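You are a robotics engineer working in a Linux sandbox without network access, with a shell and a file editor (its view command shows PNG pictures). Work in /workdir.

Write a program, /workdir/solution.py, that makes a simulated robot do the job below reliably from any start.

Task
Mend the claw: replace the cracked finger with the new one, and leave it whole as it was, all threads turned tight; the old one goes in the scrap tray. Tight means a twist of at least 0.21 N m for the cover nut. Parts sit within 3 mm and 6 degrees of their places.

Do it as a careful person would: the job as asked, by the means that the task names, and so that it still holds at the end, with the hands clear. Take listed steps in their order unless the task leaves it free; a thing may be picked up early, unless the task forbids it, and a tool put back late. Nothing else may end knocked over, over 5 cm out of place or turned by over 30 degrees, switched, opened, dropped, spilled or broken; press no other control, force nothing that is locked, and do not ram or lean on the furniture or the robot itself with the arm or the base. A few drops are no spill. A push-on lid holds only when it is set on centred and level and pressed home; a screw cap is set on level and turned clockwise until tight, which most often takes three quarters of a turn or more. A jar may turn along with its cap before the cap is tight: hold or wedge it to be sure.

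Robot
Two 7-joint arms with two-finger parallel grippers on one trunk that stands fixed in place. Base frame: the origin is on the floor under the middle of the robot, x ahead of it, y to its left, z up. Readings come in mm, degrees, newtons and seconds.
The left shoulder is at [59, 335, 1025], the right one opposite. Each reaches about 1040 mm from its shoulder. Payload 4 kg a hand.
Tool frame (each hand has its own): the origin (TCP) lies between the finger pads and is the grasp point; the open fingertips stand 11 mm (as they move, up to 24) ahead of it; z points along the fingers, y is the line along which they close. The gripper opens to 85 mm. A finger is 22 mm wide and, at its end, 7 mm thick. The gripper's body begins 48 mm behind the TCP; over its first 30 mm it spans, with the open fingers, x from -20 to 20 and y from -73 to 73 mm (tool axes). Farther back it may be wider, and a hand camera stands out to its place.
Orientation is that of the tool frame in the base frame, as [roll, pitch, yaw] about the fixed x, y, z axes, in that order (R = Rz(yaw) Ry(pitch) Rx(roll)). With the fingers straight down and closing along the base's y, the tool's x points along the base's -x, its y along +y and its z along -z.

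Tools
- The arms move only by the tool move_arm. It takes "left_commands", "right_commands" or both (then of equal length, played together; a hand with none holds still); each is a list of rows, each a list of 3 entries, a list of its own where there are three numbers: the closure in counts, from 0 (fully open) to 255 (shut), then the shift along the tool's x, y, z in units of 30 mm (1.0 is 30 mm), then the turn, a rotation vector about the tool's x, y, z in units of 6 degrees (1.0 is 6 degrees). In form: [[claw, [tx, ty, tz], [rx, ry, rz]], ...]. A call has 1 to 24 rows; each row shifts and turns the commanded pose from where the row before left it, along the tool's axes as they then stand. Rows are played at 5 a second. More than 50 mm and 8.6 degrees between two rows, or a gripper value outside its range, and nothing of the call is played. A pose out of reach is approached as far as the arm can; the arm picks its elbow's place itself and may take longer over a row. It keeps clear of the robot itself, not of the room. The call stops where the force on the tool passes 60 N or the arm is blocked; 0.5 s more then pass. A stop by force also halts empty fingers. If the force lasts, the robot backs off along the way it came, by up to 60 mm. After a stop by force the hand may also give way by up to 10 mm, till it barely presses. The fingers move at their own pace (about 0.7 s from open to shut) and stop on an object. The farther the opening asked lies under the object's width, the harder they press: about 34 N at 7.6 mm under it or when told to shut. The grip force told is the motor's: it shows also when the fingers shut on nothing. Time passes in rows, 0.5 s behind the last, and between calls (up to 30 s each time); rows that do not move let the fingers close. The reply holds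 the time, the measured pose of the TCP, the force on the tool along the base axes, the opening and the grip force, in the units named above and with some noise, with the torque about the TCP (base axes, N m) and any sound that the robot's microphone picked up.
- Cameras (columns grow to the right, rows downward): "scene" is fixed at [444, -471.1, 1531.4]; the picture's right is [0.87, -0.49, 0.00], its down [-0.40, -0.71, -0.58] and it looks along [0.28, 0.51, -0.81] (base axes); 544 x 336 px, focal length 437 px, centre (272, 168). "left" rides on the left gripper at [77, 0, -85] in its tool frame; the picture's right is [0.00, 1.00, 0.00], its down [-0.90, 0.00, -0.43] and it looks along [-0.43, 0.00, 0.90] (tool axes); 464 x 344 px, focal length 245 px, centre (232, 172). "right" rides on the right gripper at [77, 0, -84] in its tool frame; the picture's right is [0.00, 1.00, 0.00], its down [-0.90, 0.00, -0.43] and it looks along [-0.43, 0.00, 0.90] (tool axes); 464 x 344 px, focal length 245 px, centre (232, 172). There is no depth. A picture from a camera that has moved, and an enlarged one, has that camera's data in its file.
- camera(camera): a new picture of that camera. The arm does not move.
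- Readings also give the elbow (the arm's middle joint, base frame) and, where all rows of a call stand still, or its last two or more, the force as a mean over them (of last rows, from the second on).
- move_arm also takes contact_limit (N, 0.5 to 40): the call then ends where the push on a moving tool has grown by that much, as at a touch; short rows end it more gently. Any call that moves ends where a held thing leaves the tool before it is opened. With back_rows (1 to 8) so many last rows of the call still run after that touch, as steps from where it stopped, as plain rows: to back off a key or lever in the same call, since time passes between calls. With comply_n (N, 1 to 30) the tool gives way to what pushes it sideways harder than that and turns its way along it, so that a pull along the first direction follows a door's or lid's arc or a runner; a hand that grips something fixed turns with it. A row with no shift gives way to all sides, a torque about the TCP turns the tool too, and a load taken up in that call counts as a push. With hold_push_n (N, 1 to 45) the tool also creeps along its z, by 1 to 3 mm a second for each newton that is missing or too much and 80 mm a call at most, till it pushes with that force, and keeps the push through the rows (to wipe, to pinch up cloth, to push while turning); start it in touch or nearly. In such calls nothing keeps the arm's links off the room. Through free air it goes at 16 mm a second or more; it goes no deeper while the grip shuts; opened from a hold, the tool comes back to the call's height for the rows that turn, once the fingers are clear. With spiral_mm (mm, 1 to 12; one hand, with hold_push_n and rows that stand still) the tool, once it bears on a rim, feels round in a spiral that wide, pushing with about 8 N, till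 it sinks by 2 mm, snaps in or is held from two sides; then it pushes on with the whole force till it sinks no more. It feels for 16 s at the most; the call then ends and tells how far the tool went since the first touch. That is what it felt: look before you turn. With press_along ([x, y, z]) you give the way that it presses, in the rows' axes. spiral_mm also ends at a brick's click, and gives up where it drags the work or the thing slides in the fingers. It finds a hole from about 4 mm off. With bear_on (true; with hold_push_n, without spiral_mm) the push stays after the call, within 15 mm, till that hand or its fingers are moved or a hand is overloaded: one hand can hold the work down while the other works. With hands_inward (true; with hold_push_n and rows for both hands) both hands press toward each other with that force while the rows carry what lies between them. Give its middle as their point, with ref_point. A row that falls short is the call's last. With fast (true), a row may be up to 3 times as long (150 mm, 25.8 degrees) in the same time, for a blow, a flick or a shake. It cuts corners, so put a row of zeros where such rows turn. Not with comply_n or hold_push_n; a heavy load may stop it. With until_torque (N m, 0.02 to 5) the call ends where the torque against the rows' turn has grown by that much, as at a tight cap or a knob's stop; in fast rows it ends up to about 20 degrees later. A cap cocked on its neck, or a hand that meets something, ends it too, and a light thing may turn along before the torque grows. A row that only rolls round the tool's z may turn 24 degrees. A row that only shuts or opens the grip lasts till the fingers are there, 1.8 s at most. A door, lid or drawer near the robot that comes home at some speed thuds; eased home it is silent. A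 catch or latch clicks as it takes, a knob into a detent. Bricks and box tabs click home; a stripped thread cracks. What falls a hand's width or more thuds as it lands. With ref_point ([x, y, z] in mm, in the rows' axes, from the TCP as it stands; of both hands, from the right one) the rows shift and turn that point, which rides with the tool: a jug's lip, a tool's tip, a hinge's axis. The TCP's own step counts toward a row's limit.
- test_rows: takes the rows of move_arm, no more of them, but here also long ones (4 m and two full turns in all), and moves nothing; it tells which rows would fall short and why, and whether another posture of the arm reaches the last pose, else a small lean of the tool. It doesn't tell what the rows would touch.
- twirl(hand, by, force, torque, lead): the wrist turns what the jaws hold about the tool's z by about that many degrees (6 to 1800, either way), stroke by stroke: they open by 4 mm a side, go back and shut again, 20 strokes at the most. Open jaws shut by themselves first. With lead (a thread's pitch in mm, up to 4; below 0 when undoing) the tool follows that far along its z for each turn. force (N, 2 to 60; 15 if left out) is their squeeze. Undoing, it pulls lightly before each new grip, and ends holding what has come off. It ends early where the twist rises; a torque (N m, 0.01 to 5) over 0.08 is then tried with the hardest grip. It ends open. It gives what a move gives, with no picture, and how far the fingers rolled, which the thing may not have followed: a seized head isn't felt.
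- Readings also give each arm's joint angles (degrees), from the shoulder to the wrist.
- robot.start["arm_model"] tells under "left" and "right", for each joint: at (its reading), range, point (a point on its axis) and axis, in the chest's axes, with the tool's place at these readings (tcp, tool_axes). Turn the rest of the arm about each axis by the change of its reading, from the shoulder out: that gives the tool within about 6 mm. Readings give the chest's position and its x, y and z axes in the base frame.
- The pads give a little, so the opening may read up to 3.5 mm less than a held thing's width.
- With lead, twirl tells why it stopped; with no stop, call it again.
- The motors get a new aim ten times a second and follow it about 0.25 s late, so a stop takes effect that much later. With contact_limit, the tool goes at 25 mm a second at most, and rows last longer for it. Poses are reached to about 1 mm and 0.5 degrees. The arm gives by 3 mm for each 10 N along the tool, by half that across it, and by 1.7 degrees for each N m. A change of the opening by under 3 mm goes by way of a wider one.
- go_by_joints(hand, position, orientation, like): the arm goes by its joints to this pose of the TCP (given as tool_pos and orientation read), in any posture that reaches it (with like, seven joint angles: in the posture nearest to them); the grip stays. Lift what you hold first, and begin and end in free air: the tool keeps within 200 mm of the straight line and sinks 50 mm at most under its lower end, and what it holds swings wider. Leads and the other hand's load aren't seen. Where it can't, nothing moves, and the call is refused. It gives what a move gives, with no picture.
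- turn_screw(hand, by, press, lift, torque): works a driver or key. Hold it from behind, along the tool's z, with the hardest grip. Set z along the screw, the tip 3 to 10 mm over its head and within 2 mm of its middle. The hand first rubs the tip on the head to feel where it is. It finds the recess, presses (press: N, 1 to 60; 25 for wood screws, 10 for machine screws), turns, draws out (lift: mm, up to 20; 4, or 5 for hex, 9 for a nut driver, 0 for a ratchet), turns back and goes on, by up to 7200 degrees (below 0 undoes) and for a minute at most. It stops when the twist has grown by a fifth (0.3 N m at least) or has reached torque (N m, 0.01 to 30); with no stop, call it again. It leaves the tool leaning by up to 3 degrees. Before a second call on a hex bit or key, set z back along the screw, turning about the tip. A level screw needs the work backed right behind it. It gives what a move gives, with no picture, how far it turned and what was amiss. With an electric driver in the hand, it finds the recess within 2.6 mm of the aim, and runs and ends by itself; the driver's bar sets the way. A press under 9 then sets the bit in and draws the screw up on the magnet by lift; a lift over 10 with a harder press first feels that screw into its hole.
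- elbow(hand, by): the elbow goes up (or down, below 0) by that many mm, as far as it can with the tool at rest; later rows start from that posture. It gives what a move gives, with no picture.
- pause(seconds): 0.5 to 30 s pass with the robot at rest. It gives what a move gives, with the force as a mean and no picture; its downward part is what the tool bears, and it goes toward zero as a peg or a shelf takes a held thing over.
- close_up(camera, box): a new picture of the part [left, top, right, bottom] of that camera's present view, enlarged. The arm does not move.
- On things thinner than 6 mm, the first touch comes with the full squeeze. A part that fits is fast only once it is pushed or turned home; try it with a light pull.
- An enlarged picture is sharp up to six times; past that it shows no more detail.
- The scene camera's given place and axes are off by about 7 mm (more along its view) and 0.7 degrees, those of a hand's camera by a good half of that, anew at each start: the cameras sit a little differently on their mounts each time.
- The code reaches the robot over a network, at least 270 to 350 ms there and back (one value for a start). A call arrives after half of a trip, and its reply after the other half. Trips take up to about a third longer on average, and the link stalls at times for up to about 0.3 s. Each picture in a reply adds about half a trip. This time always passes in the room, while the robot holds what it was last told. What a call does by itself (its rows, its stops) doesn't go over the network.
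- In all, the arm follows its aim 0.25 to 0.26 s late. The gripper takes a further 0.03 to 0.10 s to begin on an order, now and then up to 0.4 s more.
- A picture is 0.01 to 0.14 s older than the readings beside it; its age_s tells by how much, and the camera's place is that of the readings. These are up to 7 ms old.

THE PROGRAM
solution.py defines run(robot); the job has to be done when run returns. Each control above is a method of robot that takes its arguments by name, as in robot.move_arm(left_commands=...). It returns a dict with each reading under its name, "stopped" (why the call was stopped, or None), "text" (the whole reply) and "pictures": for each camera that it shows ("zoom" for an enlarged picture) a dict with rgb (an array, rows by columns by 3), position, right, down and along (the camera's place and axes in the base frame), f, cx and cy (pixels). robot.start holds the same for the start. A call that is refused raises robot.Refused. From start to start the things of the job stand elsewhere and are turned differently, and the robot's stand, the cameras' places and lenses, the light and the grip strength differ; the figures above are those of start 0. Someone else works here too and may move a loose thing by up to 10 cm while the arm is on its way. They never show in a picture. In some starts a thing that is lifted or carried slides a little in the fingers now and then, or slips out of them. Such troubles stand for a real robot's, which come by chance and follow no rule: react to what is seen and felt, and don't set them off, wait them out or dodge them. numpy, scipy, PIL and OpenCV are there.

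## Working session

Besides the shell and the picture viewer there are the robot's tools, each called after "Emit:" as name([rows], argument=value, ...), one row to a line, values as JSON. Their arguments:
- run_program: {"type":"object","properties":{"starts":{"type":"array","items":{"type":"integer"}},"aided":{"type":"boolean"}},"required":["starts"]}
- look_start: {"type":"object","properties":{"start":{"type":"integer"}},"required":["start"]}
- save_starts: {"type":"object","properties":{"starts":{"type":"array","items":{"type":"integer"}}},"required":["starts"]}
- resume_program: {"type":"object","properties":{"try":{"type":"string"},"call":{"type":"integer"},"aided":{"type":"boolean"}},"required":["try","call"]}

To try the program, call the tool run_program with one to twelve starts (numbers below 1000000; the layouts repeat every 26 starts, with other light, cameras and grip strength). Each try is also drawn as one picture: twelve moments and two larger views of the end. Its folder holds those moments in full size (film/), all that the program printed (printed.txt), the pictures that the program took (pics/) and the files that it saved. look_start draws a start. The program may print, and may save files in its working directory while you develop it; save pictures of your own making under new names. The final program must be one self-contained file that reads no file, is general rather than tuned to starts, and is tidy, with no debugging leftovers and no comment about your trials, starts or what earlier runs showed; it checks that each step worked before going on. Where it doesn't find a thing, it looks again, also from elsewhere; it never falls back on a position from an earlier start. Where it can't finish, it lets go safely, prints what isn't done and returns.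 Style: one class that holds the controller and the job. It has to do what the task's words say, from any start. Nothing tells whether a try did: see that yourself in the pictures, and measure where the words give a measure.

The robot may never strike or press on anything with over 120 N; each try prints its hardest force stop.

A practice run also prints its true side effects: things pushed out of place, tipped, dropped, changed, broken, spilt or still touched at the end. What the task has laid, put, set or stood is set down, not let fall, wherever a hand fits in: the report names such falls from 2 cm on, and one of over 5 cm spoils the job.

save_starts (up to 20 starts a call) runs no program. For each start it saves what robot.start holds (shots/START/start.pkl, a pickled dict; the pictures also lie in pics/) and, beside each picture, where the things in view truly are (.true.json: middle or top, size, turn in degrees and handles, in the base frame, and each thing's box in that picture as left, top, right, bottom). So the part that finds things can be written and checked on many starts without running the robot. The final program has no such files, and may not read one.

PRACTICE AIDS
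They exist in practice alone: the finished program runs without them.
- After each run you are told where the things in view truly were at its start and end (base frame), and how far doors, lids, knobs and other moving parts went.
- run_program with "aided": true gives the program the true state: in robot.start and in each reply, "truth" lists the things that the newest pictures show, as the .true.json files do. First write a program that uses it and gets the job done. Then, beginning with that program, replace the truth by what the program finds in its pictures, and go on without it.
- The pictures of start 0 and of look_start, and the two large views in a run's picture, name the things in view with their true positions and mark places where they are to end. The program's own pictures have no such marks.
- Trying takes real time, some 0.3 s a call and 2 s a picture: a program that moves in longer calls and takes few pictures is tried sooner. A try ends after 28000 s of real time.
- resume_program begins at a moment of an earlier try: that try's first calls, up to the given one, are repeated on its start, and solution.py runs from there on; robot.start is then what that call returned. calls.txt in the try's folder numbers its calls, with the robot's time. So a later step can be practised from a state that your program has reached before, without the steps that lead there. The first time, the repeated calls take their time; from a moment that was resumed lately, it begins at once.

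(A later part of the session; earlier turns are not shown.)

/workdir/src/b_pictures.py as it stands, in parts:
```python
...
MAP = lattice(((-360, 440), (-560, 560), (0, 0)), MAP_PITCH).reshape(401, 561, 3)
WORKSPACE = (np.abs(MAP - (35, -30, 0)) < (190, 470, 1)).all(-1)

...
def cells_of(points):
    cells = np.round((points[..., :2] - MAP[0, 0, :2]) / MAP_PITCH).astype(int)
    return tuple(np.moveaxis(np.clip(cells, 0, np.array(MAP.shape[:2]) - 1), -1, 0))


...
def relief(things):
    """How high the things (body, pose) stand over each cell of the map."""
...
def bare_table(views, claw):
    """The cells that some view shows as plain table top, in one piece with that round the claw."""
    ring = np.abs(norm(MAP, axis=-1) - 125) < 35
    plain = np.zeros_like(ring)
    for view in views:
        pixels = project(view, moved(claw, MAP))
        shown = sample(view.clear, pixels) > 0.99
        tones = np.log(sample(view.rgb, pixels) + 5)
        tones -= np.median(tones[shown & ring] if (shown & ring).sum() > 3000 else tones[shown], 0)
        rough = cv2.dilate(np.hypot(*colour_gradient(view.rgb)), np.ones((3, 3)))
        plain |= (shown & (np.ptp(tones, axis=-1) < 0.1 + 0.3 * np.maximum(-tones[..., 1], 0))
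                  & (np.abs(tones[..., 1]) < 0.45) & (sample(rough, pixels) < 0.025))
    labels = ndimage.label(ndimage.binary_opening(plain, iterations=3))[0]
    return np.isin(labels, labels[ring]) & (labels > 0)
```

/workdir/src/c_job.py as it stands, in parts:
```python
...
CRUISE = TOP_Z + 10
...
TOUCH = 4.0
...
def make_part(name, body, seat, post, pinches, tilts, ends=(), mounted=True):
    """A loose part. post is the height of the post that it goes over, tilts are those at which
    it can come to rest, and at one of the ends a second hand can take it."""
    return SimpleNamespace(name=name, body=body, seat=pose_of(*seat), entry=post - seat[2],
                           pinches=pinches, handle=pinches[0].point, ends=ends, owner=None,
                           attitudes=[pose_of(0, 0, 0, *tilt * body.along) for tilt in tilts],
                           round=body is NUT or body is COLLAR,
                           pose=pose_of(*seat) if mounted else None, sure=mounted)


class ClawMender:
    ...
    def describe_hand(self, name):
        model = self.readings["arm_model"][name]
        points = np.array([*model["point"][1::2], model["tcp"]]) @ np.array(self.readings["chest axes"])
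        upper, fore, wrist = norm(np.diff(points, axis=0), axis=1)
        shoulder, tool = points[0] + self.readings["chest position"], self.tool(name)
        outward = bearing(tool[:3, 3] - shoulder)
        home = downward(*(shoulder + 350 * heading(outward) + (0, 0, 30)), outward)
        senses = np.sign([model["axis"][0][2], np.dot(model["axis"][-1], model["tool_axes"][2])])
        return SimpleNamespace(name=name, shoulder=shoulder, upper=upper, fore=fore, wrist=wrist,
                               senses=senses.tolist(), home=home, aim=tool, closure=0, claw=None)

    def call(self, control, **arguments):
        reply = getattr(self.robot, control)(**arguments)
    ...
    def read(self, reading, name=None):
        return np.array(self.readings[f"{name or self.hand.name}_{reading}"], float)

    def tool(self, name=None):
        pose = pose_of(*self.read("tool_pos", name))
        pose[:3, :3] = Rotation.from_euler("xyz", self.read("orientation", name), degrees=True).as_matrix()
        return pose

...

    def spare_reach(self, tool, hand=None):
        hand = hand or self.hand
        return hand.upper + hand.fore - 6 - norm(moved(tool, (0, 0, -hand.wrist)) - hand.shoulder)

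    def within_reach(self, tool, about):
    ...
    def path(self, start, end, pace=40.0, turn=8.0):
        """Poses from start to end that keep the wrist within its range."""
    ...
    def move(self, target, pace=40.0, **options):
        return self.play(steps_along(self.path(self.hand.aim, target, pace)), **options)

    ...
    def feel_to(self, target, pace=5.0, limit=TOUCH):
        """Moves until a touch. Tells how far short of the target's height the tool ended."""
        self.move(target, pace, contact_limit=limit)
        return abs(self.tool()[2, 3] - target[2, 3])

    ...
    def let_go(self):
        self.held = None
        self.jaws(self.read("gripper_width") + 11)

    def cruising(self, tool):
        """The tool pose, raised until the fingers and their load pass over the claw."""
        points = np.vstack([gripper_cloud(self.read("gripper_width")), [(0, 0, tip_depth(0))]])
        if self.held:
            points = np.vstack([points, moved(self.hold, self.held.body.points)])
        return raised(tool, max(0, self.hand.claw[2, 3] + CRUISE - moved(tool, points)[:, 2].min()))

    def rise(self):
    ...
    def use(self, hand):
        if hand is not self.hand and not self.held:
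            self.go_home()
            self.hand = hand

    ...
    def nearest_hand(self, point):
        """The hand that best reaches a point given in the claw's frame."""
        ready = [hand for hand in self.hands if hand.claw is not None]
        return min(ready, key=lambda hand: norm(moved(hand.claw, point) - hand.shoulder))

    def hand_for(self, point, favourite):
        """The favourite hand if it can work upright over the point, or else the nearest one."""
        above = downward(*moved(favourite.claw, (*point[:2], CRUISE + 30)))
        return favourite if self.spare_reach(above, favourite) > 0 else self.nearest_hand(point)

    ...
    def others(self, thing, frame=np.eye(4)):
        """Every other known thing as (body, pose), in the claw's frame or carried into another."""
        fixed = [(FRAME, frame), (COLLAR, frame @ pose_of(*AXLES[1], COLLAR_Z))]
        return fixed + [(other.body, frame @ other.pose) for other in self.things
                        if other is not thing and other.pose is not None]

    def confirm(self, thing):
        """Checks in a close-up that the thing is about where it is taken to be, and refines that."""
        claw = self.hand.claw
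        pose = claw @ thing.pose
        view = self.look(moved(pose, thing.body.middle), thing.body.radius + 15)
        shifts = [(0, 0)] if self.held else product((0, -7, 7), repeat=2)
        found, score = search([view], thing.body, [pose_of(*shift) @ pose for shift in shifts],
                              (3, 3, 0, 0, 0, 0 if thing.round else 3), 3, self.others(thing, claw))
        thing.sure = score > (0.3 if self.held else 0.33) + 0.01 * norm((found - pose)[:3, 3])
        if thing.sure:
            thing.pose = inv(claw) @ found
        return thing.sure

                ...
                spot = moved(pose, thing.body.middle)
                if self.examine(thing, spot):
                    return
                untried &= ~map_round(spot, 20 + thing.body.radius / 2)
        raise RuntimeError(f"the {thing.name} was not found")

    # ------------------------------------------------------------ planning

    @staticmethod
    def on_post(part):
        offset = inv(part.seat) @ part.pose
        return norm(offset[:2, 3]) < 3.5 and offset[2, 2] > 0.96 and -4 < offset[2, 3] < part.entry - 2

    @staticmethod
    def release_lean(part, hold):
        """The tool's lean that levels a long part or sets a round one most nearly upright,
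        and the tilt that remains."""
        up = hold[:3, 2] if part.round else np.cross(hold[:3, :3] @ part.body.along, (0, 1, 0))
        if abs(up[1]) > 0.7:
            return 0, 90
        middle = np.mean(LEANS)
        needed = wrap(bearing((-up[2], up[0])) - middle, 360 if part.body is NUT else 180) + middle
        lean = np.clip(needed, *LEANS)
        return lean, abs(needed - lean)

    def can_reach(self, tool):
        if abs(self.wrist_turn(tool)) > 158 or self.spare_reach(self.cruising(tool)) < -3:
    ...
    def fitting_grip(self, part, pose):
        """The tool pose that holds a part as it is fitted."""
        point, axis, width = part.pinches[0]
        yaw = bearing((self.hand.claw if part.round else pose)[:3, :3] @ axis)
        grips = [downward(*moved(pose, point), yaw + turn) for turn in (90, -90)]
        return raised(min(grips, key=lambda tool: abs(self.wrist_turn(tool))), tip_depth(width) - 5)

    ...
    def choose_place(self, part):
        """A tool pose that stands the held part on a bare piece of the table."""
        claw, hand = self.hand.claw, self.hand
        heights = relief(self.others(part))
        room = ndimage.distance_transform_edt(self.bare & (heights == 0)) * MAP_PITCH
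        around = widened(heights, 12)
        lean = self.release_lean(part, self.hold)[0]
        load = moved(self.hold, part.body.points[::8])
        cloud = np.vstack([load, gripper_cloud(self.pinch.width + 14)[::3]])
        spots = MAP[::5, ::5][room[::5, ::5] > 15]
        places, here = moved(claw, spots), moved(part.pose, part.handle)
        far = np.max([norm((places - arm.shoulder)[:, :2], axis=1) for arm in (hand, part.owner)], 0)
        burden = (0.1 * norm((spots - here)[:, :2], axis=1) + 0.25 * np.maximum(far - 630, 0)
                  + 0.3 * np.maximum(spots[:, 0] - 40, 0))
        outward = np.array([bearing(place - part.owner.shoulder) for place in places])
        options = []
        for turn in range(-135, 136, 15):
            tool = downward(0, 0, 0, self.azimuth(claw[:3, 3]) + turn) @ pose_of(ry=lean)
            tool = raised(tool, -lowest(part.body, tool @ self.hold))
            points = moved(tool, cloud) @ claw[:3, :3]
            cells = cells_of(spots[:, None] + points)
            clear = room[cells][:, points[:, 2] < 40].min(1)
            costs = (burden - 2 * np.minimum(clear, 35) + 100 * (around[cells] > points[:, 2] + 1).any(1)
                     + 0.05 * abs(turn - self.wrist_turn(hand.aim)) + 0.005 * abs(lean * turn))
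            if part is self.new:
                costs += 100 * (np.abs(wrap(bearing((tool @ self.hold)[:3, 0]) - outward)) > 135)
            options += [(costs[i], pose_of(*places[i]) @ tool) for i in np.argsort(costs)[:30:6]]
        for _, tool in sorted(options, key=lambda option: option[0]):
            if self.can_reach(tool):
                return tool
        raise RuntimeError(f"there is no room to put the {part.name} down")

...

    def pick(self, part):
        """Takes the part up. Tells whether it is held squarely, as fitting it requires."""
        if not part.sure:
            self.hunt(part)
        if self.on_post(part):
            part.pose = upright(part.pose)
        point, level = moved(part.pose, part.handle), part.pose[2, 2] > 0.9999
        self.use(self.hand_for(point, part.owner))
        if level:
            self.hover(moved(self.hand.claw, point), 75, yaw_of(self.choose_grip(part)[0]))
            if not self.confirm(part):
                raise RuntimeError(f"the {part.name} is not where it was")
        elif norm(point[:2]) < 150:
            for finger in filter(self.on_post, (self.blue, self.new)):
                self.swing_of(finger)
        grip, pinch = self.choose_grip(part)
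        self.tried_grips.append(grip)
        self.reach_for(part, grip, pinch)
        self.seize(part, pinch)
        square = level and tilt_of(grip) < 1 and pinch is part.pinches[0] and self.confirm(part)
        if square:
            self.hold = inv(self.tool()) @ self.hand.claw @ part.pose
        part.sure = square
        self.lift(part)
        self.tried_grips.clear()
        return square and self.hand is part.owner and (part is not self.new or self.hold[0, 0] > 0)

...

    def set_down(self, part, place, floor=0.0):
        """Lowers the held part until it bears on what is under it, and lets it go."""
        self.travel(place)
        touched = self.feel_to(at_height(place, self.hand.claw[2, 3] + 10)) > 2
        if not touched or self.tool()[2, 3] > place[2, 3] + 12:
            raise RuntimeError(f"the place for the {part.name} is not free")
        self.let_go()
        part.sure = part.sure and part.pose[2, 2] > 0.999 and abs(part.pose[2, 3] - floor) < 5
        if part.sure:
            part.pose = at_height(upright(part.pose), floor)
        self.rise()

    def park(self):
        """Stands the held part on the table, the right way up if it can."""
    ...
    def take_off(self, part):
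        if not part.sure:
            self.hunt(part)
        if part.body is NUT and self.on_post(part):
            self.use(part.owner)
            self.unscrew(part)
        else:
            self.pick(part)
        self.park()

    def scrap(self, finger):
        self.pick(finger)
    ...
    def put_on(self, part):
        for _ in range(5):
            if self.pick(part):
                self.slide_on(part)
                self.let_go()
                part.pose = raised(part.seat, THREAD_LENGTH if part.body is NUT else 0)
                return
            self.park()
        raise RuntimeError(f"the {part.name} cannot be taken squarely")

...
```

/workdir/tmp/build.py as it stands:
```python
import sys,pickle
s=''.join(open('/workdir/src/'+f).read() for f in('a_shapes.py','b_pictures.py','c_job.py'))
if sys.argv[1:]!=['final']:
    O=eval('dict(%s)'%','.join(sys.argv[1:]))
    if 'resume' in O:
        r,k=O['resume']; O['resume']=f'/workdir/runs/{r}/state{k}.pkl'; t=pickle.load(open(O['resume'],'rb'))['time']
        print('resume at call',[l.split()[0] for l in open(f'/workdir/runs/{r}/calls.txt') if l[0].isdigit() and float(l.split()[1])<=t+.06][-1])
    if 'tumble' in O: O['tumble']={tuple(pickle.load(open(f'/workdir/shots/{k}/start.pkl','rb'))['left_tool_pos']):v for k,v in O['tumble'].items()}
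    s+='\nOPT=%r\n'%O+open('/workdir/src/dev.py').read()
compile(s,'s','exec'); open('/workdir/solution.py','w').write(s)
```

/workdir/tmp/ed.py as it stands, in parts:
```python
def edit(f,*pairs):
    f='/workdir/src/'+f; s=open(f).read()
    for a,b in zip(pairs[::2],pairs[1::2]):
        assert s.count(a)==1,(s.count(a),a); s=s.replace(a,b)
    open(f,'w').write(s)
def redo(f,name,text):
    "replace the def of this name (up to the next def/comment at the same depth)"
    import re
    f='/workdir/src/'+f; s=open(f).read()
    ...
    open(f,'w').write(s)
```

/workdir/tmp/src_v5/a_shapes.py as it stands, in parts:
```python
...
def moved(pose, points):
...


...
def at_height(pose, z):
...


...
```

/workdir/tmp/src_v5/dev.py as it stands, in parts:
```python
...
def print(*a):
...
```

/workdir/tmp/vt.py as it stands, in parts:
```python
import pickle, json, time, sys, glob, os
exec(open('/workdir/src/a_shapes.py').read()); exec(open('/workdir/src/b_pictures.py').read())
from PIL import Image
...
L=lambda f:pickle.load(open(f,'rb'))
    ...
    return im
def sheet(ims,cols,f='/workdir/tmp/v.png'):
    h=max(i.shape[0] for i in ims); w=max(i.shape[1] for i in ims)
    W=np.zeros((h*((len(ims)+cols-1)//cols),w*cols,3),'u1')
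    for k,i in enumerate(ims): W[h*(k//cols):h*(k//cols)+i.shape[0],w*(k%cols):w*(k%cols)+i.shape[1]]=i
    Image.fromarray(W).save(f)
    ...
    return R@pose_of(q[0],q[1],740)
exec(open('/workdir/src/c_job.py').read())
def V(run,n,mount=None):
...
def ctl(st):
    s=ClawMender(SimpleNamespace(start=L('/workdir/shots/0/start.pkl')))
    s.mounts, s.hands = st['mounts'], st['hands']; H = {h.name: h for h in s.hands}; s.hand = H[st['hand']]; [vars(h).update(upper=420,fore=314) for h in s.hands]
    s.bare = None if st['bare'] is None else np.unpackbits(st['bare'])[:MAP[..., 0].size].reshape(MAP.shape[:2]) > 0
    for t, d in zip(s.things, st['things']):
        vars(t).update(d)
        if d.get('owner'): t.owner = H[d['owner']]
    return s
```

```bash
cd /workdir && python - <<'E'
import sys; sys.path.insert(0,'/workdir/tmp')
from ed import *
edit('b_pictures.py',
'''    labels = ndimage.label(ndimage.binary_opening(plain, iterations=3))[0]
''','''    labels = ndimage.label(ndimage.binary_opening(plain & WORKSPACE, iterations=3))[0]
''',
'''WORKSPACE = (np.abs(MAP''','''# Parts are put down and looked for only this near the claw, whose tips face the table's edge.
WORKSPACE = (np.abs(MAP''')
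redo('c_job.py','hand_for','''
    @staticmethod
    def spare_over(points, hand):
        """The reach that a hand has to spare, upright over points given in the claw's frame."""
        wrists = moved(hand.claw, np.multiply(points, (1, 1, 0)) + (0, 0, CRUISE + 30 + hand.wrist))
        return hand.reach - norm(wrists - hand.shoulder, axis=-1)

    def hand_for(self, point, favourite):
        """The favourite hand if it can work upright over the point, or else the nearest one."""
        return favourite if self.spare_over(point, favourite) > 0 else self.nearest_hand(point)
''')
edit('c_job.py',
'''        return SimpleNamespace(name=name, shoulder=shoulder, upper=upper, fore=fore, wrist=wrist,
                               senses=senses.tolist(), home=home, aim=tool, closure=0, claw=None)
''','''        return SimpleNamespace(name=name, shoulder=shoulder, upper=upper, fore=fore, wrist=wrist,
                               reach=upper + fore - 6, senses=senses.tolist(), home=home,
                               aim=tool, closure=0, claw=None)
''',
'''    def spare_reach(self, tool, hand=None):
        hand = hand or self.hand
        return hand.upper + hand.fore - 6 - norm(moved(tool, (0, 0, -hand.wrist)) - hand.shoulder)
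''','''    def spare_reach(self, tool):
        return self.hand.reach - norm(moved(tool, (0, 0, -self.hand.wrist)) - self.hand.shoulder)
''',
'''        """A tool pose that stands the held part on a bare piece of the table."""
''','''        """A tool pose that stands the held part on a bare piece of the table, within reach of
        the hand that is to fit it."""
''',
'''        far = np.max([norm((places - arm.shoulder)[:, :2], axis=1) for arm in (hand, part.owner)], 0)
        burden = (0.1 * norm((spots - here)[:, :2], axis=1) + 0.25 * np.maximum(far - 630, 0)
                  + 0.3 * np.maximum(spots[:, 0] - 40, 0))
''','''        spare = np.minimum(self.spare_over(spots, hand), self.spare_over(spots, part.owner))
        burden = (0.1 * norm((spots - here)[:, :2], axis=1) + 0.25 * np.maximum(90 - spare, 0)
                  + 80 * (spare < 8) + 0.3 * np.maximum(np.abs(spots[:, 0] + 20) - 60, 0))
''',
'''            costs = (burden - 2 * np.minimum(clear, 35) + 100 * (around[cells] > points[:, 2] + 1).any(1)
''','''            crowded = (clear < 6) | (around[cells] > points[:, 2] + 1).any(1)
            costs = (burden - 2 * np.minimum(clear, 35) + 100 * crowded
''',
'''    def pick(self, part):
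        """Takes the part up. Tells whether it is held squarely, as fitting it requires."""
''','''    def pick(self, part, any_hand=True):
        """Takes the part up. Tells whether its own hand holds it squarely, as fitting requires."""
''',
'''        self.use(self.hand_for(point, part.owner))
''','''        self.use(self.hand_for(point, part.owner) if any_hand else part.owner)
''',
'''            self.park()
            self.pick(finger)
''','''            self.park()
            self.pick(finger, any_hand=False)
''',
'''        for _ in range(5):
            if self.pick(part):
''','''        for number in range(5):
            if self.pick(part, any_hand=number < 2):
''',
'''        touched = self.feel_to(at_height(place, self.hand.claw[2, 3] + 10)) > 2
        if not touched or self.tool()[2, 3] > place[2, 3] + 12:
            raise RuntimeError(f"the place for the {part.name} is not free")
        self.let_go()
''','''        if not self.touch_down():
            raise RuntimeError(f"nothing bears the {part.name} there")
        if self.tool()[2, 3] > place[2, 3] + 12:
            raise RuntimeError(f"the place for the {part.name} is not free")
        self.let_go()
''',
'''    def set_down(self, part, place, floor=0.0):
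''','''    def touch_down(self):
        """Lowers the hand. Tells whether it met something before its fingers passed the table's level."""
        table = self.hand.claw[2, 3]
        touched = self.move(at_height(self.hand.aim, table + 8), 5, contact_limit=TOUCH)
        return touched and self.tool()[2, 3] > table + 14

    def set_down(self, part, place, floor=0.0):
''',
'''        if self.held:
            self.feel_to(at_height(self.hand.aim, self.hand.claw[2, 3] + 10))
            self.let_go()
''','''        if self.held and self.touch_down():
            self.let_go()
''',
'''        thing.sure = score > (0.3 if self.held else 0.33) + 0.01 * norm((found - pose)[:3, 3])
''','''        off = norm((found - pose)[:3, 3])
        thing.sure = score > (0.22 + 0.025 * off if self.held else 0.33 + 0.01 * off)
''',
'''    it can come to rest, and at one of the ends a second hand can take it."""
''','''    it can come to rest, and at one of the ends a second hand can take it. Its owner will be
    the hand that fits it."""
''')
E
sed -i 's/vars(h).update(upper=420,fore=314)/vars(h).update(upper=420,fore=314,reach=728)/' tmp/vt.py
python tmp/build.py err=5
```

```text
(no output)
```

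```bash
cd /workdir && cat > tmp/t16.py <<'E'
exec(open('/workdir/tmp/vt.py').read())
for r in sorted(glob.glob('/workdir/runs/'+sys.argv[1])):
    if not os.path.exists(r+'/state6.pkl'): continue
    s=ctl(L(r+'/state6.pkl')); s.bare&=WORKSPACE
    if any(h.claw is None for h in s.hands): continue
    print(r[-11:],s.hand.claw[:2,3].round())
    for p in (*s.nuts,s.cover,s.collar,s.new):
        s.hand,=[h for h in s.hands if h is not p.owner]; c=s.hand.claw
        g=s.fitting_grip(p,c@p.seat); s.hold=inv(g)@c@p.seat; s.held=p; s.pinch=p.pinches[0]
        t=s.choose_place(p); q=inv(c)@t
        room=ndimage.distance_transform_edt(s.bare&(relief(s.others(p))==0))*2
        print('  ',p.name,p.owner.name,q[:2,3].round(),'spare',round(s.spare_over(q[:3,3],p.owner)),'clear',round(room[cells_of(moved(q@s.hold,p.body.points))].min()),end=';')
    print()
E
python tmp/t16.py '024_*'
```

```text
024_start29 [667. -39.]
   nut left [-70. -80.] spare 10 clear 14;   nut right [-90. -90.] spare 151 clear 37;   cover right [-110.  110.] spare 68 clear 12;   collar left [-70. -80.] spare 10 clear 19;Traceback (most recent call last):
  File "/workdir/tmp/t16.py", line 10, in <module>
    t=s.choose_place(p); q=inv(c)@t
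  File "<string>", line 610, in choose_place
RuntimeError: there is no room to put the new finger down
```

```bash
cd /workdir && python - <<'E'
import sys; sys.path.insert(0,'/workdir/tmp')
from ed import *
edit('c_job.py','''        spots = MAP[::5, ::5][room[::5, ::5] > 15]
''','''        spots = MAP[::5, ::5][room[::5, ::5] > 15]
        spots = spots[self.spare_over(spots, hand) > 5]
''')
E
python tmp/t16.py '024_*'
```

```text
024_start29 [667. -39.]
   nut left [-70. -80.] spare 10 clear 14;   nut right [-90. -90.] spare 151 clear 37;   cover right [-110.  110.] spare 68 clear 12;   collar left [-70. -80.] spare 10 clear 19;   new finger left [ -40. -110.] spare -31 clear 13;
024_start32 [665. -41.]
   nut left [-40. 120.] spare 92 clear 22;   nut right [-90. -90.] spare 155 clear 37;   cover right [-90. 150.] spare 32 clear 26;   collar left [-90.  60.] spare 107 clear 15;   new finger left [-120. -130.] spare 13 clear 4;
024_start35 [665.  10.]
   nut left [-100.   70.] spare 143 clear 18;   nut right [-90. -90.] spare 135 clear 36;   cover left [-80.  50.] spare 117 clear 0;   collar left [-90. 100.] spare 146 clear 46;   new finger left [ -50. -110.] spare 7 clear 16;
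024_start38 [666.  61.]
   nut left [-110.  100.] spare 180 clear 32;   nut left [-90. -90.] spare 78 clear 38;   cover left [-80. -50.] spare 91 clear 0;   collar left [-120.   80.] spare 182 clear 28;   new finger left [ -20. -110.] spare 10 clear 12;
024_start39 [665. -40.]
   nut left [-40. 120.] spare 92 clear 32;   nut right [-90. -90.] spare 155 clear 37;   cover right [-90. 150.] spare 32 clear 26;   collar left [-130.  220.] spare 209 clear 18;   new finger left [ -40. -110.] spare -32 clear 13;
024_start47 [667. -39.]
   nut left [-100.  190.] spare 171 clear 38;   nut right [-100.  100.] spare 68 clear 42;   cover right [-100.  190.] spare 11 clear 14;   collar left [-90. 180.] spare 158 clear 54;   new finger left [-100.  190.] spare 171 clear 23;
024_start50 [665. -40.]
   nut left [-40. 120.] spare 89 clear 24;   nut right [-90. -90.] spare 153 clear 37;   cover right [-90. 160.] spare 25 clear 32;   collar left [-110.   70.] spare 127 clear 16;   new finger left [-100.   70.] spare 118 clear 2;
024_start51 [666.  62.]
   nut left [ -20. -110.] spare 12 clear 26;   nut left [-90. -90.] spare 80 clear 38;   cover left [-90.  70.] spare 154 clear 10;   collar left [ -20. -110.] spare 12 clear 32;   new finger left [ -40. -110.] spare 28 clear 12;
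```

```bash
cd /workdir && python - <<'E'
import sys; sys.path.insert(0,'/workdir/tmp')
from ed import *
edit('c_job.py','+ 100 * crowded','+ 300 * crowded',
'''        self.use(self.hand_for(point, part.owner) if any_hand else part.owner)
''','''        self.use(self.hand_for(point, part.owner) if any_hand else part.owner)
        if part is not self.old:
            part.owner = self.hand_for(moved(part.seat, part.handle), self.hand)
''')
E
python tmp/t16.py '024_*' | tr ';' '\n' | awk '$NF<12 || $(NF-2)<8'; python tmp/build.py err=5
```

```text
024_start29 [667. -39.]
   new finger left [ -40. -110.] spare -31 clear 13

024_start32 [665. -41.]
   new finger left [-120. -130.] spare 13 clear 4

024_start35 [665.  10.]
   cover left [-80.  50.] spare 117 clear 0
   new finger left [ -50. -110.] spare 7 clear 16

024_start38 [666.  61.]
   cover left [-80. -50.] spare 91 clear 0

024_start39 [665. -40.]
   new finger left [ -40. -110.] spare -32 clear 13

024_start47 [667. -39.]

024_start50 [665. -40.]
   new finger left [ -20. -110.] spare -48 clear 16

024_start51 [666.  62.]
   cover left [-90.  70.] spare 154 clear 10
```

```bash
cd /workdir && python - <<'E'
import sys; sys.path.insert(0,'/workdir/tmp')
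from ed import *
edit('c_job.py','''            crowded = (clear < 6) | (around[cells] > points[:, 2] + 1).any(1)
            costs = (burden - 2 * np.minimum(clear, 35) + 300 * crowded
''','''            crowding = np.sqrt((around[cells] > points[:, 2] + 1).sum(1))
            costs = (burden - 2 * np.minimum(clear, 35) + 25 * np.maximum(12 - clear, 0) + 60 * crowding
''')
E
python tmp/t16.py '024_*' | tr ';' '\n' | awk '$NF<12 || $(NF-2)<8'; python tmp/build.py err=5
```

```text
024_start29 [667. -39.]
   cover right [-120.  100.] spare 82 clear 10
   new finger left [ -40. -110.] spare -31 clear 13

024_start32 [665. -41.]
   new finger left [ -30. -110.] spare -38 clear 14

024_start35 [665.  10.]
   cover left [-120.   40.] spare 146 clear 0

024_start38 [666.  61.]
   cover left [-120.  100.] spare 189 clear 2

024_start39 [665. -40.]
   new finger left [ -40. -110.] spare -32 clear 13

024_start47 [667. -39.]

024_start50 [665. -40.]
   new finger left [ -20. -110.] spare -48 clear 16

024_start51 [666.  62.]
```

Emit:
run_program(starts=[52,33,34,37,28,48,55,58,60,65,76,78], aided=true)

```text
start 52: the program ran to its end; ended at 970 s after 421 calls; force stops 0; side effects: none; picture: runs/027_start52/film.png
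truly, at the start (base frame, mm): blue finger middle [622.0, -58.0, 772.0], turned -90.0 degrees; new finger middle [727.0, 102.0, 748.0], turned 123.0 degrees; brass collar middle [666.0, -20.0, 788.0], turned -90.0 degrees; brass collar middle [666.0, -60.0, 788.0], turned -90.0 degrees; claw cover middle [679.0, -40.0, 807.0], turned -90.0 degrees; cover nut middle [692.0, 16.0, 809.0], turned -90.0 degrees; cover nut middle [692.0, -96.0, 809.0], turned -90.0 degrees; cracked finger middle [624.0, -23.0, 772.0], turned -90.0 degrees; scrap top [679.0, -181.0, 744.0], turned -93.0 degrees; scrap tray middle [679.0, -181.0, 752.0], turned -93.0 degrees; door lever middle [389.0, 522.0, 1021.0], turned to -0.0 degrees (shut 0.0, open 40.0); purple t-shirt middle [662.0, -504.0, 764.0], its own corners (two of the hem, then the upper outer ends) [[594.0, -515.0, 741.0], [619.0, -512.0, 742.0], [695.0, -549.0, 741.0], [587.0, -395.0, 741.0]], the middle of its top edge [708.0, -454.0, 742.0], 20% lying open
truly, at the end (base frame, mm): blue finger middle [622.0, -58.0, 772.0], turned -90.0 degrees; new finger middle [624.0, -23.0, 772.0], turned -90.0 degrees; brass collar middle [666.0, -21.0, 788.0], turned -168.0 degrees; brass collar middle [666.0, -60.0, 788.0], turned -90.0 degrees; claw cover middle [679.0, -40.0, 807.0], turned -90.0 degrees; cover nut middle [692.0, 16.0, 809.0], turned -74.0 degrees; cover nut middle [692.0, -96.0, 809.0], turned -146.0 degrees; cracked finger middle [680.0, -180.0, 752.0], turned -98.0 degrees; scrap top [679.0, -181.0, 744.0], turned -93.0 degrees; scrap tray middle [679.0, -181.0, 752.0], turned -93.0 degrees; door middle [100.0, 522.0, 999.0], turned to 0.0 degrees (shut 0.0, open 100.0)
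truly, parts that move: door lever turns from 0 (shut) to 40 (open) degrees: -0 at the start, -0 to -0 on the way, -0 at the end; door turns from 0 (shut) to 100 (open) degrees: 0 at the start, 0 to 0 on the way, 0 at the end

start 33: the program ran to its end; ended at 990 s after 414 calls; force stops 0; side effects: none; picture: runs/027_start33/film.png
truly, at the start (base frame, mm): pinion middle [701.0, -20.0, 772.0], turned -75.0 degrees; blue finger middle [622.0, -58.0, 772.0], turned -90.0 degrees; new finger middle [677.0, 114.0, 748.0], turned 26.0 degrees; brass collar middle [666.0, -60.0, 788.0], turned -90.0 degrees; claw cover middle [679.0, -40.0, 807.0], turned -90.0 degrees; cover nut middle [692.0, 16.0, 809.0], turned -90.0 degrees; cover nut middle [692.0, -96.0, 809.0], turned -90.0 degrees; cracked finger middle [624.0, -23.0, 772.0], turned -90.0 degrees; scrap top [698.0, -260.0, 744.0], turned -90.0 degrees
truly, at the end (base frame, mm): pinion middle [701.0, -20.0, 772.0], turned -75.0 degrees; blue finger middle [622.0, -58.0, 772.0], turned -90.0 degrees; new finger middle [624.0, -23.0, 772.0], turned -89.0 degrees; brass collar middle [666.0, -21.0, 788.0], turned -166.0 degrees; brass collar middle [666.0, -60.0, 788.0], turned -90.0 degrees; claw cover middle [679.0, -41.0, 807.0], turned -90.0 degrees; cover nut middle [692.0, 16.0, 809.0], turned -122.0 degrees; cover nut middle [692.0, -96.0, 809.0], turned 159.0 degrees; cracked finger middle [699.0, -257.0, 752.0], turned -93.0 degrees; scrap top [698.0, -260.0, 744.0], turned -90.0 degrees; door middle [100.0, 522.0, 999.0], turned to 0.0 degrees (shut 0.0, open 100.0); scrap tray middle [698.0, -260.0, 752.0], turned -90.0 degrees
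truly, parts that move: door turns from 0 (shut) to 100 (open) degrees: 0 at the start, 0 to 0 on the way, 0 at the end

start 34: the program ran to its end; ended at 991 s after 412 calls; force stops 0; side effects: none; picture: runs/027_start34/film.png
truly, at the start (base frame, mm): blue finger middle [622.0, -8.0, 772.0], turned -90.0 degrees; new finger middle [821.0, -21.0, 748.0], turned 37.0 degrees; brass collar middle [666.0, 30.0, 788.0], turned -90.0 degrees; brass collar middle [666.0, -10.0, 788.0], turned -90.0 degrees; claw cover middle [679.0, 10.0, 807.0], turned -90.0 degrees; cover nut middle [692.0, 66.0, 809.0], turned -90.0 degrees; cover nut middle [692.0, -46.0, 809.0], turned -90.0 degrees; cracked finger middle [624.0, 27.0, 772.0], turned -90.0 degrees; scrap top [698.0, -210.0, 744.0], turned -90.0 degrees; scrap tray middle [698.0, -210.0, 752.0], turned -90.0 degrees; purple t-shirt middle [662.0, -454.0, 764.0], its own corners (two of the hem, then the upper outer ends) [[594.0, -465.0, 741.0], [619.0, -462.0, 742.0], [695.0, -499.0, 741.0], [587.0, -345.0, 741.0]], the middle of its top edge [708.0, -404.0, 742.0], 20% lying open; door lever middle [389.0, 572.0, 1021.0], turned to -0.0 degrees (shut 0.0, open 40.0)
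truly, at the end (base frame, mm): pinion middle [701.0, 30.0, 772.0], turned -76.0 degrees; blue finger middle [622.0, -8.0, 772.0], turned -90.0 degrees; new finger middle [624.0, 27.0, 772.0], turned -90.0 degrees; brass collar middle [666.0, 30.0, 788.0], turned -179.0 degrees; brass collar middle [666.0, -10.0, 788.0], turned -90.0 degrees; claw cover middle [679.0, 9.0, 807.0], turned -90.0 degrees; cover nut middle [692.0, 66.0, 809.0], turned -99.0 degrees; cover nut middle [692.0, -46.0, 809.0], turned 139.0 degrees; cracked finger middle [699.0, -210.0, 752.0], turned -94.0 degrees; scrap top [698.0, -210.0, 744.0], turned -90.0 degrees; door lever middle [389.0, 572.0, 1021.0], turned to -0.0 degrees (shut 0.0, open 40.0); scrap tray middle [698.0, -210.0, 752.0], turned -90.0 degrees; purple t-shirt middle [662.0, -454.0, 764.0], its own corners (two of the hem, then the upper outer ends) [[594.0, -465.0, 741.0], [619.0, -462.0, 742.0], [695.0, -499.0, 741.0], [587.0, -345.0, 741.0]], the middle of its top edge [708.0, -404.0, 742.0], 20% lying open
truly, parts that move: door lever turns from 0 (shut) to 40 (open) degrees: -0 at the start, -0 to -0 on the way, -0 at the end

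start 37: the program ran to its end; ended at 908 s after 393 calls; force stops 0; side effects: none; picture: runs/027_start37/film.png
truly, at the start (base frame, mm): pinion middle [446.0, -545.0, 772.0], turned -120.0 degrees; blue finger middle [364.0, -516.0, 772.0], turned -135.0 degrees; new finger middle [681.0, -358.0, 748.0], turned 145.0 degrees; brass collar middle [393.0, -549.0, 788.0], turned -135.0 degrees; claw cover middle [416.0, -544.0, 807.0], turned -135.0 degrees; cover nut middle [465.0, -513.0, 809.0], turned -135.0 degrees; cover nut middle [386.0, -593.0, 809.0], turned -135.0 degrees; cracked finger middle [390.0, -493.0, 772.0], turned -135.0 degrees; scrap top [274.0, -713.0, 744.0], turned -135.0 degrees; door lever middle [609.0, 59.0, 1021.0], turned to -0.0 degrees (shut 0.0, open 40.0); door middle [404.0, 263.0, 999.0], turned to 0.0 degrees (shut 0.0, open 100.0); scrap tray middle [274.0, -713.0, 752.0], turned -135.0 degrees; leaflet middle [571.0, -801.0, 873.0], turned -141.0 degrees
truly, at the end (base frame, mm): pinion middle [446.0, -545.0, 772.0], turned -123.0 degrees; blue finger middle [364.0, -516.0, 772.0], turned -135.0 degrees; new finger middle [390.0, -493.0, 772.0], turned -134.0 degrees; brass collar middle [393.0, -549.0, 788.0], turned -135.0 degrees; claw cover middle [417.0, -544.0, 807.0], turned -135.0 degrees; cover nut middle [465.0, -513.0, 809.0], turned 147.0 degrees; cover nut middle [386.0, -593.0, 809.0], turned -164.0 degrees; cracked finger middle [276.0, -713.0, 752.0], turned -136.0 degrees; scrap top [274.0, -713.0, 744.0], turned -135.0 degrees; door middle [404.0, 263.0, 999.0], turned to 0.0 degrees (shut 0.0, open 100.0); door lever middle [609.0, 59.0, 1021.0], turned to -0.0 degrees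 (shut 0.0, open 40.0); scrap tray middle [274.0, -713.0, 752.0], turned -135.0 degrees; leaflet middle [571.0, -801.0, 873.0], turned -141.0 degrees
truly, parts that move: door lever turns from 0 (shut) to 40 (open) degrees: -0 at the start, -0 to -0 on the way, -0 at the end; door turns from 0 (shut) to 100 (open) degrees: 0 at the start, 0 to 0 on the way, 0 at the end

start 28: the program ran to its end; ended at 926 s after 383 calls; force stops 0; side effects: none; picture: runs/027_start28/film.png
truly, at the start (base frame, mm): blue finger middle [622.0, 42.0, 772.0], turned -90.0 degrees; new finger middle [577.0, -19.0, 748.0], turned 20.0 degrees; brass collar middle [666.0, 80.0, 788.0], turned -90.0 degrees; brass collar middle [666.0, 40.0, 788.0], turned -90.0 degrees; claw cover middle [679.0, 60.0, 807.0], turned -90.0 degrees; cover nut middle [692.0, 116.0, 809.0], turned -90.0 degrees; cover nut middle [692.0, 4.0, 809.0], turned -90.0 degrees; cracked finger middle [624.0, 77.0, 772.0], turned -90.0 degrees; scrap top [698.0, -160.0, 744.0], turned -90.0 degrees; scrap tray middle [698.0, -160.0, 752.0], turned -90.0 degrees; door lever middle [389.0, 622.0, 1021.0], turned to -0.0 degrees (shut 0.0, open 40.0)
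truly, at the end (base frame, mm): pinion middle [701.0, 80.0, 772.0], turned -75.0 degrees; blue finger middle [622.0, 43.0, 772.0], turned -91.0 degrees; new finger middle [624.0, 76.0, 772.0], turned -89.0 degrees; brass collar middle [666.0, 40.0, 788.0], turned -91.0 degrees; claw cover middle [679.0, 60.0, 807.0], turned -90.0 degrees; cover nut middle [692.0, 116.0, 809.0], turned -97.0 degrees; cover nut middle [692.0, 4.0, 809.0], turned -97.0 degrees; cracked finger middle [698.0, -159.0, 752.0], turned -93.0 degrees; scrap top [698.0, -160.0, 744.0], turned -90.0 degrees; door lever middle [389.0, 622.0, 1021.0], turned to -0.0 degrees (shut 0.0, open 40.0); scrap tray middle [698.0, -160.0, 752.0], turned -90.0 degrees
truly, parts that move: door lever turns from 0 (shut) to 40 (open) degrees: -0 at the start, -0 to -0 on the way, -0 at the end

start 48: the program ran to its end; ended at 836 s after 362 calls; force stops 0; side effects: none; picture: runs/027_start48/film.png
truly, at the start (base frame, mm): pinion middle [482.0, -581.0, 772.0], turned -120.0 degrees; blue finger middle [399.0, -551.0, 772.0], turned -135.0 degrees; new finger middle [614.0, -467.0, 748.0], turned -20.0 degrees; claw cover middle [452.0, -579.0, 807.0], turned -135.0 degrees; cover nut middle [501.0, -549.0, 809.0], turned -135.0 degrees; cover nut middle [421.0, -628.0, 809.0], turned -135.0 degrees; cracked finger middle [425.0, -528.0, 772.0], turned -135.0 degrees; scrap top [386.0, -692.0, 744.0], turned 44.0 degrees; door lever middle [644.0, 24.0, 1021.0], turned to -0.0 degrees (shut 0.0, open 40.0); door middle [440.0, 228.0, 999.0], turned to 0.0 degrees (shut 0.0, open 100.0); scrap tray middle [386.0, -692.0, 752.0], turned 44.0 degrees
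truly, at the end (base frame, mm): pinion middle [482.0, -581.0, 772.0], turned -120.0 degrees; blue finger middle [399.0, -551.0, 772.0], turned -135.0 degrees; new finger middle [425.0, -528.0, 772.0], turned -134.0 degrees; claw cover middle [452.0, -579.0, 807.0], turned -135.0 degrees; cover nut middle [501.0, -549.0, 809.0], turned 164.0 degrees; cover nut middle [421.0, -628.0, 809.0], turned -114.0 degrees; cracked finger middle [387.0, -693.0, 752.0], turned -141.0 degrees; scrap top [386.0, -692.0, 744.0], turned 44.0 degrees; door middle [440.0, 228.0, 999.0], turned to 0.0 degrees (shut 0.0, open 100.0); door lever middle [644.0, 24.0, 1021.0], turned to -0.0 degrees (shut 0.0, open 40.0); scrap tray middle [386.0, -692.0, 752.0], turned 44.0 degrees
truly, parts that move: door lever turns from 0 (shut) to 40 (open) degrees: -0 at the start, -0 to -0 on the way, -0 at the end; door turns from 0 (shut) to 100 (open) degrees: 0 at the start, 0 to 0 on the way, 0 at the end

start 55: the program ran to its end; ended at 914 s after 406 calls; force stops 0; side effects: none; picture: runs/027_start55/film.png
truly, at the start (base frame, mm): blue finger middle [622.0, -58.0, 772.0], turned -90.0 degrees; new finger middle [646.0, 91.0, 748.0], turned -47.0 degrees; brass collar middle [666.0, -20.0, 788.0], turned -90.0 degrees; brass collar middle [666.0, -60.0, 788.0], turned -90.0 degrees; claw cover middle [679.0, -40.0, 807.0], turned -90.0 degrees; cover nut middle [692.0, 16.0, 809.0], turned -90.0 degrees; cover nut middle [692.0, -96.0, 809.0], turned -90.0 degrees; cracked finger middle [624.0, -23.0, 772.0], turned -90.0 degrees; scrap top [698.0, -260.0, 744.0], turned -90.0 degrees; door lever middle [389.0, 522.0, 1021.0], turned to -0.0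 degrees (shut 0.0, open 40.0); scrap tray middle [698.0, -260.0, 752.0], turned -90.0 degrees
truly, at the end (base frame, mm): pinion middle [701.0, -21.0, 772.0], turned -74.0 degrees; blue finger middle [622.0, -58.0, 772.0], turned -90.0 degrees; new finger middle [624.0, -23.0, 772.0], turned -90.0 degrees; brass collar middle [666.0, -60.0, 788.0], turned -90.0 degrees; claw cover middle [679.0, -40.0, 807.0], turned -90.0 degrees; cover nut middle [692.0, 16.0, 809.0], turned -94.0 degrees; cover nut middle [692.0, -96.0, 809.0], turned 145.0 degrees; cracked finger middle [698.0, -259.0, 752.0], turned -94.0 degrees; scrap top [698.0, -260.0, 744.0], turned -90.0 degrees; door middle [100.0, 522.0, 999.0], turned to 0.0 degrees (shut 0.0, open 100.0); scrap tray middle [698.0, -260.0, 752.0], turned -90.0 degrees
truly, parts that move: door lever turns from 0 (shut) to 40 (open) degrees: -0 at the start, -0 to -0 on the way, -0 at the end; door turns from 0 (shut) to 100 (open) degrees: 0 at the start, 0 to 0 on the way, 0 at the end

start 58: the program ran to its end; ended at 917 s after 391 calls; force stops 0; side effects: none; picture: runs/027_start58/film.png
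truly, at the start (base frame, mm): blue finger middle [622.0, -58.0, 772.0], turned -90.0 degrees; new finger middle [734.0, 123.0, 748.0], turned -154.0 degrees; brass collar middle [666.0, -20.0, 788.0], turned -90.0 degrees; brass collar middle [666.0, -60.0, 788.0], turned -90.0 degrees; claw cover middle [679.0, -40.0, 807.0], turned -90.0 degrees; cover nut middle [692.0, 16.0, 809.0], turned -90.0 degrees; cover nut middle [692.0, -96.0, 809.0], turned -90.0 degrees; cracked finger middle [624.0, -23.0, 772.0], turned -90.0 degrees; scrap top [698.0, -260.0, 744.0], turned -90.0 degrees
truly, at the end (base frame, mm): pinion middle [701.0, -20.0, 772.0], turned -75.0 degrees; blue finger middle [623.0, -58.0, 772.0], turned -91.0 degrees; new finger middle [624.0, -22.0, 772.0], turned -90.0 degrees; brass collar middle [666.0, -20.0, 788.0], turned -76.0 degrees; brass collar middle [666.0, -61.0, 788.0], turned -91.0 degrees; claw cover middle [679.0, -40.0, 807.0], turned -90.0 degrees; cover nut middle [692.0, 16.0, 809.0], turned -77.0 degrees; cover nut middle [692.0, -96.0, 809.0], turned 125.0 degrees; cracked finger middle [700.0, -259.0, 752.0], turned -92.0 degrees; scrap top [698.0, -260.0, 744.0], turned -90.0 degrees; door lever middle [389.0, 522.0, 1021.0], turned to -0.0 degrees (shut 0.0, open 40.0); door middle [100.0, 522.0, 999.0], turned to 0.0 degrees (shut 0.0, open 100.0); scrap tray middle [698.0, -260.0, 752.0], turned -90.0 degrees
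truly, parts that move: door turns from 0 (shut) to 100 (open) degrees: 0 at the start, 0 to 0 on the way, 0 at the end; door lever turns from 0 (shut) to 40 (open) degrees: -0 at the start, -0 to -0 on the way, -0 at the end

start 60: the program ran to its end; ended at 1012 s after 441 calls; force stops 0; side effects: none; picture: runs/027_start60/film.png
truly, at the start (base frame, mm): blue finger middle [622.0, -8.0, 772.0], turned -90.0 degrees; new finger middle [821.0, -21.0, 748.0], turned 37.0 degrees; brass collar middle [666.0, 30.0, 788.0], turned -90.0 degrees; brass collar middle [666.0, -10.0, 788.0], turned -90.0 degrees; claw cover middle [679.0, 10.0, 807.0], turned -90.0 degrees; cover nut middle [692.0, 66.0, 809.0], turned -90.0 degrees; cover nut middle [692.0, -46.0, 809.0], turned -90.0 degrees; cracked finger middle [624.0, 27.0, 772.0], turned -90.0 degrees; scrap top [698.0, -210.0, 744.0], turned -90.0 degrees; scrap tray middle [698.0, -210.0, 752.0], turned -90.0 degrees; purple t-shirt middle [662.0, -454.0, 764.0], its own corners (two of the hem, then the upper outer ends) [[594.0, -465.0, 741.0], [619.0, -462.0, 742.0], [695.0, -499.0, 741.0], [587.0, -345.0, 741.0]], the middle of its top edge [708.0, -404.0, 742.0], 20% lying open
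truly, at the end (base frame, mm): pinion middle [701.0, 30.0, 772.0], turned -75.0 degrees; blue finger middle [622.0, -8.0, 772.0], turned -90.0 degrees; new finger middle [624.0, 27.0, 772.0], turned -90.0 degrees; brass collar middle [666.0, 29.0, 788.0], turned -119.0 degrees; brass collar middle [666.0, -10.0, 788.0], turned -90.0 degrees; claw cover middle [679.0, 9.0, 807.0], turned -90.0 degrees; cover nut middle [692.0, 66.0, 809.0], turned -82.0 degrees; cover nut middle [692.0, -46.0, 809.0], turned 138.0 degrees; cracked finger middle [699.0, -207.0, 752.0], turned -93.0 degrees; scrap top [698.0, -210.0, 744.0], turned -90.0 degrees; scrap tray middle [698.0, -210.0, 752.0], turned -90.0 degrees; purple t-shirt middle [662.0, -454.0, 764.0], its own corners (two of the hem, then the upper outer ends) [[594.0, -465.0, 741.0], [619.0, -462.0, 742.0], [695.0, -499.0, 741.0], [587.0, -345.0, 741.0]], the middle of its top edge [708.0, -404.0, 742.0], 20% lying open

start 65: the program ran to its end; ended at 1070 s after 453 calls; force stops 0; side effects: none; picture: runs/027_start65/film.png
truly, at the start (base frame, mm): blue finger middle [622.0, -58.0, 772.0], turned -90.0 degrees; new finger middle [676.0, 172.0, 748.0], turned 51.0 degrees; brass collar middle [666.0, -20.0, 788.0], turned -90.0 degrees; brass collar middle [666.0, -60.0, 788.0], turned -90.0 degrees; claw cover middle [679.0, -40.0, 807.0], turned -90.0 degrees; cover nut middle [692.0, 16.0, 809.0], turned -90.0 degrees; cover nut middle [692.0, -96.0, 809.0], turned -90.0 degrees; cracked finger middle [624.0, -23.0, 772.0], turned -90.0 degrees; scrap top [698.0, -260.0, 744.0], turned -90.0 degrees; door lever middle [389.0, 522.0, 1021.0], turned to -0.0 degrees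 (shut 0.0, open 40.0)
truly, at the end (base frame, mm): blue finger middle [622.0, -58.0, 772.0], turned -90.0 degrees; new finger middle [624.0, -23.0, 772.0], turned -90.0 degrees; brass collar middle [666.0, -20.0, 788.0], turned 164.0 degrees; brass collar middle [666.0, -60.0, 788.0], turned -90.0 degrees; claw cover middle [679.0, -40.0, 807.0], turned -90.0 degrees; cover nut middle [692.0, 16.0, 809.0], turned -15.0 degrees; cover nut middle [692.0, -96.0, 809.0], turned 150.0 degrees; cracked finger middle [699.0, -259.0, 752.0], turned -94.0 degrees; scrap top [698.0, -260.0, 744.0], turned -90.0 degrees; door lever middle [389.0, 522.0, 1021.0], turned to -0.0 degrees (shut 0.0, open 40.0); scrap tray middle [698.0, -260.0, 752.0], turned -90.0 degrees; door middle [100.0, 522.0, 999.0], turned to 0.0 degrees (shut 0.0, open 100.0)
truly, parts that move: door lever turns from 0 (shut) to 40 (open) degrees: -0 at the start, -0 to -0 on the way, -0 at the end; door turns from 0 (shut) to 100 (open) degrees: 0 at the start, 0 to 0 on the way, 0 at the end

start 76: the program ran to its end; ended at 988 s after 436 calls; force stops 0; side effects: none; picture: runs/027_start76/film.png
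truly, at the start (base frame, mm): blue finger middle [622.0, -58.0, 772.0], turned -90.0 degrees; new finger middle [827.0, 242.0, 748.0], turned -133.0 degrees; brass collar middle [666.0, -20.0, 788.0], turned -90.0 degrees; brass collar middle [666.0, -60.0, 788.0], turned -90.0 degrees; claw cover middle [679.0, -40.0, 807.0], turned -90.0 degrees; cover nut middle [692.0, 16.0, 809.0], turned -90.0 degrees; cover nut middle [692.0, -96.0, 809.0], turned -90.0 degrees; cracked finger middle [624.0, -23.0, 772.0], turned -90.0 degrees; scrap top [698.0, -260.0, 744.0], turned -90.0 degrees; scrap tray middle [698.0, -260.0, 752.0], turned -90.0 degrees; purple t-shirt middle [662.0, -504.0, 764.0], its own corners (two of the hem, then the upper outer ends) [[594.0, -515.0, 741.0], [619.0, -512.0, 742.0], [695.0, -549.0, 741.0], [587.0, -395.0, 741.0]], the middle of its top edge [708.0, -454.0, 742.0], 20% lying open
truly, at the end (base frame, mm): blue finger middle [622.0, -58.0, 772.0], turned -90.0 degrees; new finger middle [624.0, -23.0, 772.0], turned -90.0 degrees; brass collar middle [666.0, -21.0, 788.0], turned -166.0 degrees; claw cover middle [679.0, -41.0, 807.0], turned -90.0 degrees; cover nut middle [692.0, 16.0, 809.0], turned -59.0 degrees; cover nut middle [692.0, -96.0, 809.0], turned 136.0 degrees; cracked finger middle [696.0, -259.0, 752.0], turned -95.0 degrees; scrap top [698.0, -260.0, 744.0], turned -90.0 degrees; scrap tray middle [698.0, -260.0, 752.0], turned -90.0 degrees; door middle [100.0, 522.0, 999.0], turned to 0.0 degrees (shut 0.0, open 100.0)
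truly, parts that move: door turns from 0 (shut) to 100 (open) degrees: 0 at the start, 0 to 0 on the way, 0 at the end

start 78: the program ran to its end; ended at 971 s after 408 calls; force stops 0; side effects: none; picture: runs/027_start78/film.png
truly, at the start (base frame, mm): blue finger middle [622.0, -58.0, 772.0], turned -90.0 degrees; new finger middle [727.0, 102.0, 748.0], turned 123.0 degrees; brass collar middle [666.0, -20.0, 788.0], turned -90.0 degrees; brass collar middle [666.0, -60.0, 788.0], turned -90.0 degrees; claw cover middle [679.0, -40.0, 807.0], turned -90.0 degrees; cover nut middle [692.0, 16.0, 809.0], turned -90.0 degrees; cover nut middle [692.0, -96.0, 809.0], turned -90.0 degrees; cracked finger middle [624.0, -23.0, 772.0], turned -90.0 degrees; scrap top [679.0, -181.0, 744.0], turned -93.0 degrees; scrap tray middle [679.0, -181.0, 752.0], turned -93.0 degrees; door lever middle [389.0, 522.0, 1021.0], turned to -0.0 degrees (shut 0.0, open 40.0); purple t-shirt middle [662.0, -504.0, 764.0], its own corners (two of the hem, then the upper outer ends) [[594.0, -515.0, 741.0], [619.0, -512.0, 742.0], [695.0, -549.0, 741.0], [587.0, -395.0, 741.0]], the middle of its top edge [708.0, -454.0, 742.0], 20% lying open
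truly, at the end (base frame, mm): pinion middle [701.0, -20.0, 772.0], turned -77.0 degrees; blue finger middle [622.0, -58.0, 772.0], turned -90.0 degrees; new finger middle [624.0, -22.0, 772.0], turned -90.0 degrees; brass collar middle [666.0, -60.0, 788.0], turned -91.0 degrees; claw cover middle [679.0, -40.0, 807.0], turned -90.0 degrees; cover nut middle [692.0, 16.0, 809.0], turned -41.0 degrees; cover nut middle [692.0, -96.0, 809.0], turned -173.0 degrees; cracked finger middle [681.0, -180.0, 752.0], turned -95.0 degrees; scrap top [679.0, -181.0, 744.0], turned -93.0 degrees; door lever middle [389.0, 522.0, 1021.0], turned to -0.0 degrees (shut 0.0, open 40.0); scrap tray middle [679.0, -181.0, 752.0], turned -93.0 degrees; door middle [100.0, 522.0, 999.0], turned to 0.0 degrees (shut 0.0, open 100.0)
truly, parts that move: door lever turns from 0 (shut) to 40 (open) degrees: -0 at the start, -0 to -0 on the way, -0 at the end; door turns from 0 (shut) to 100 (open) degrees: 0 at the start, 0 to 0 on the way, 0 at the end
```

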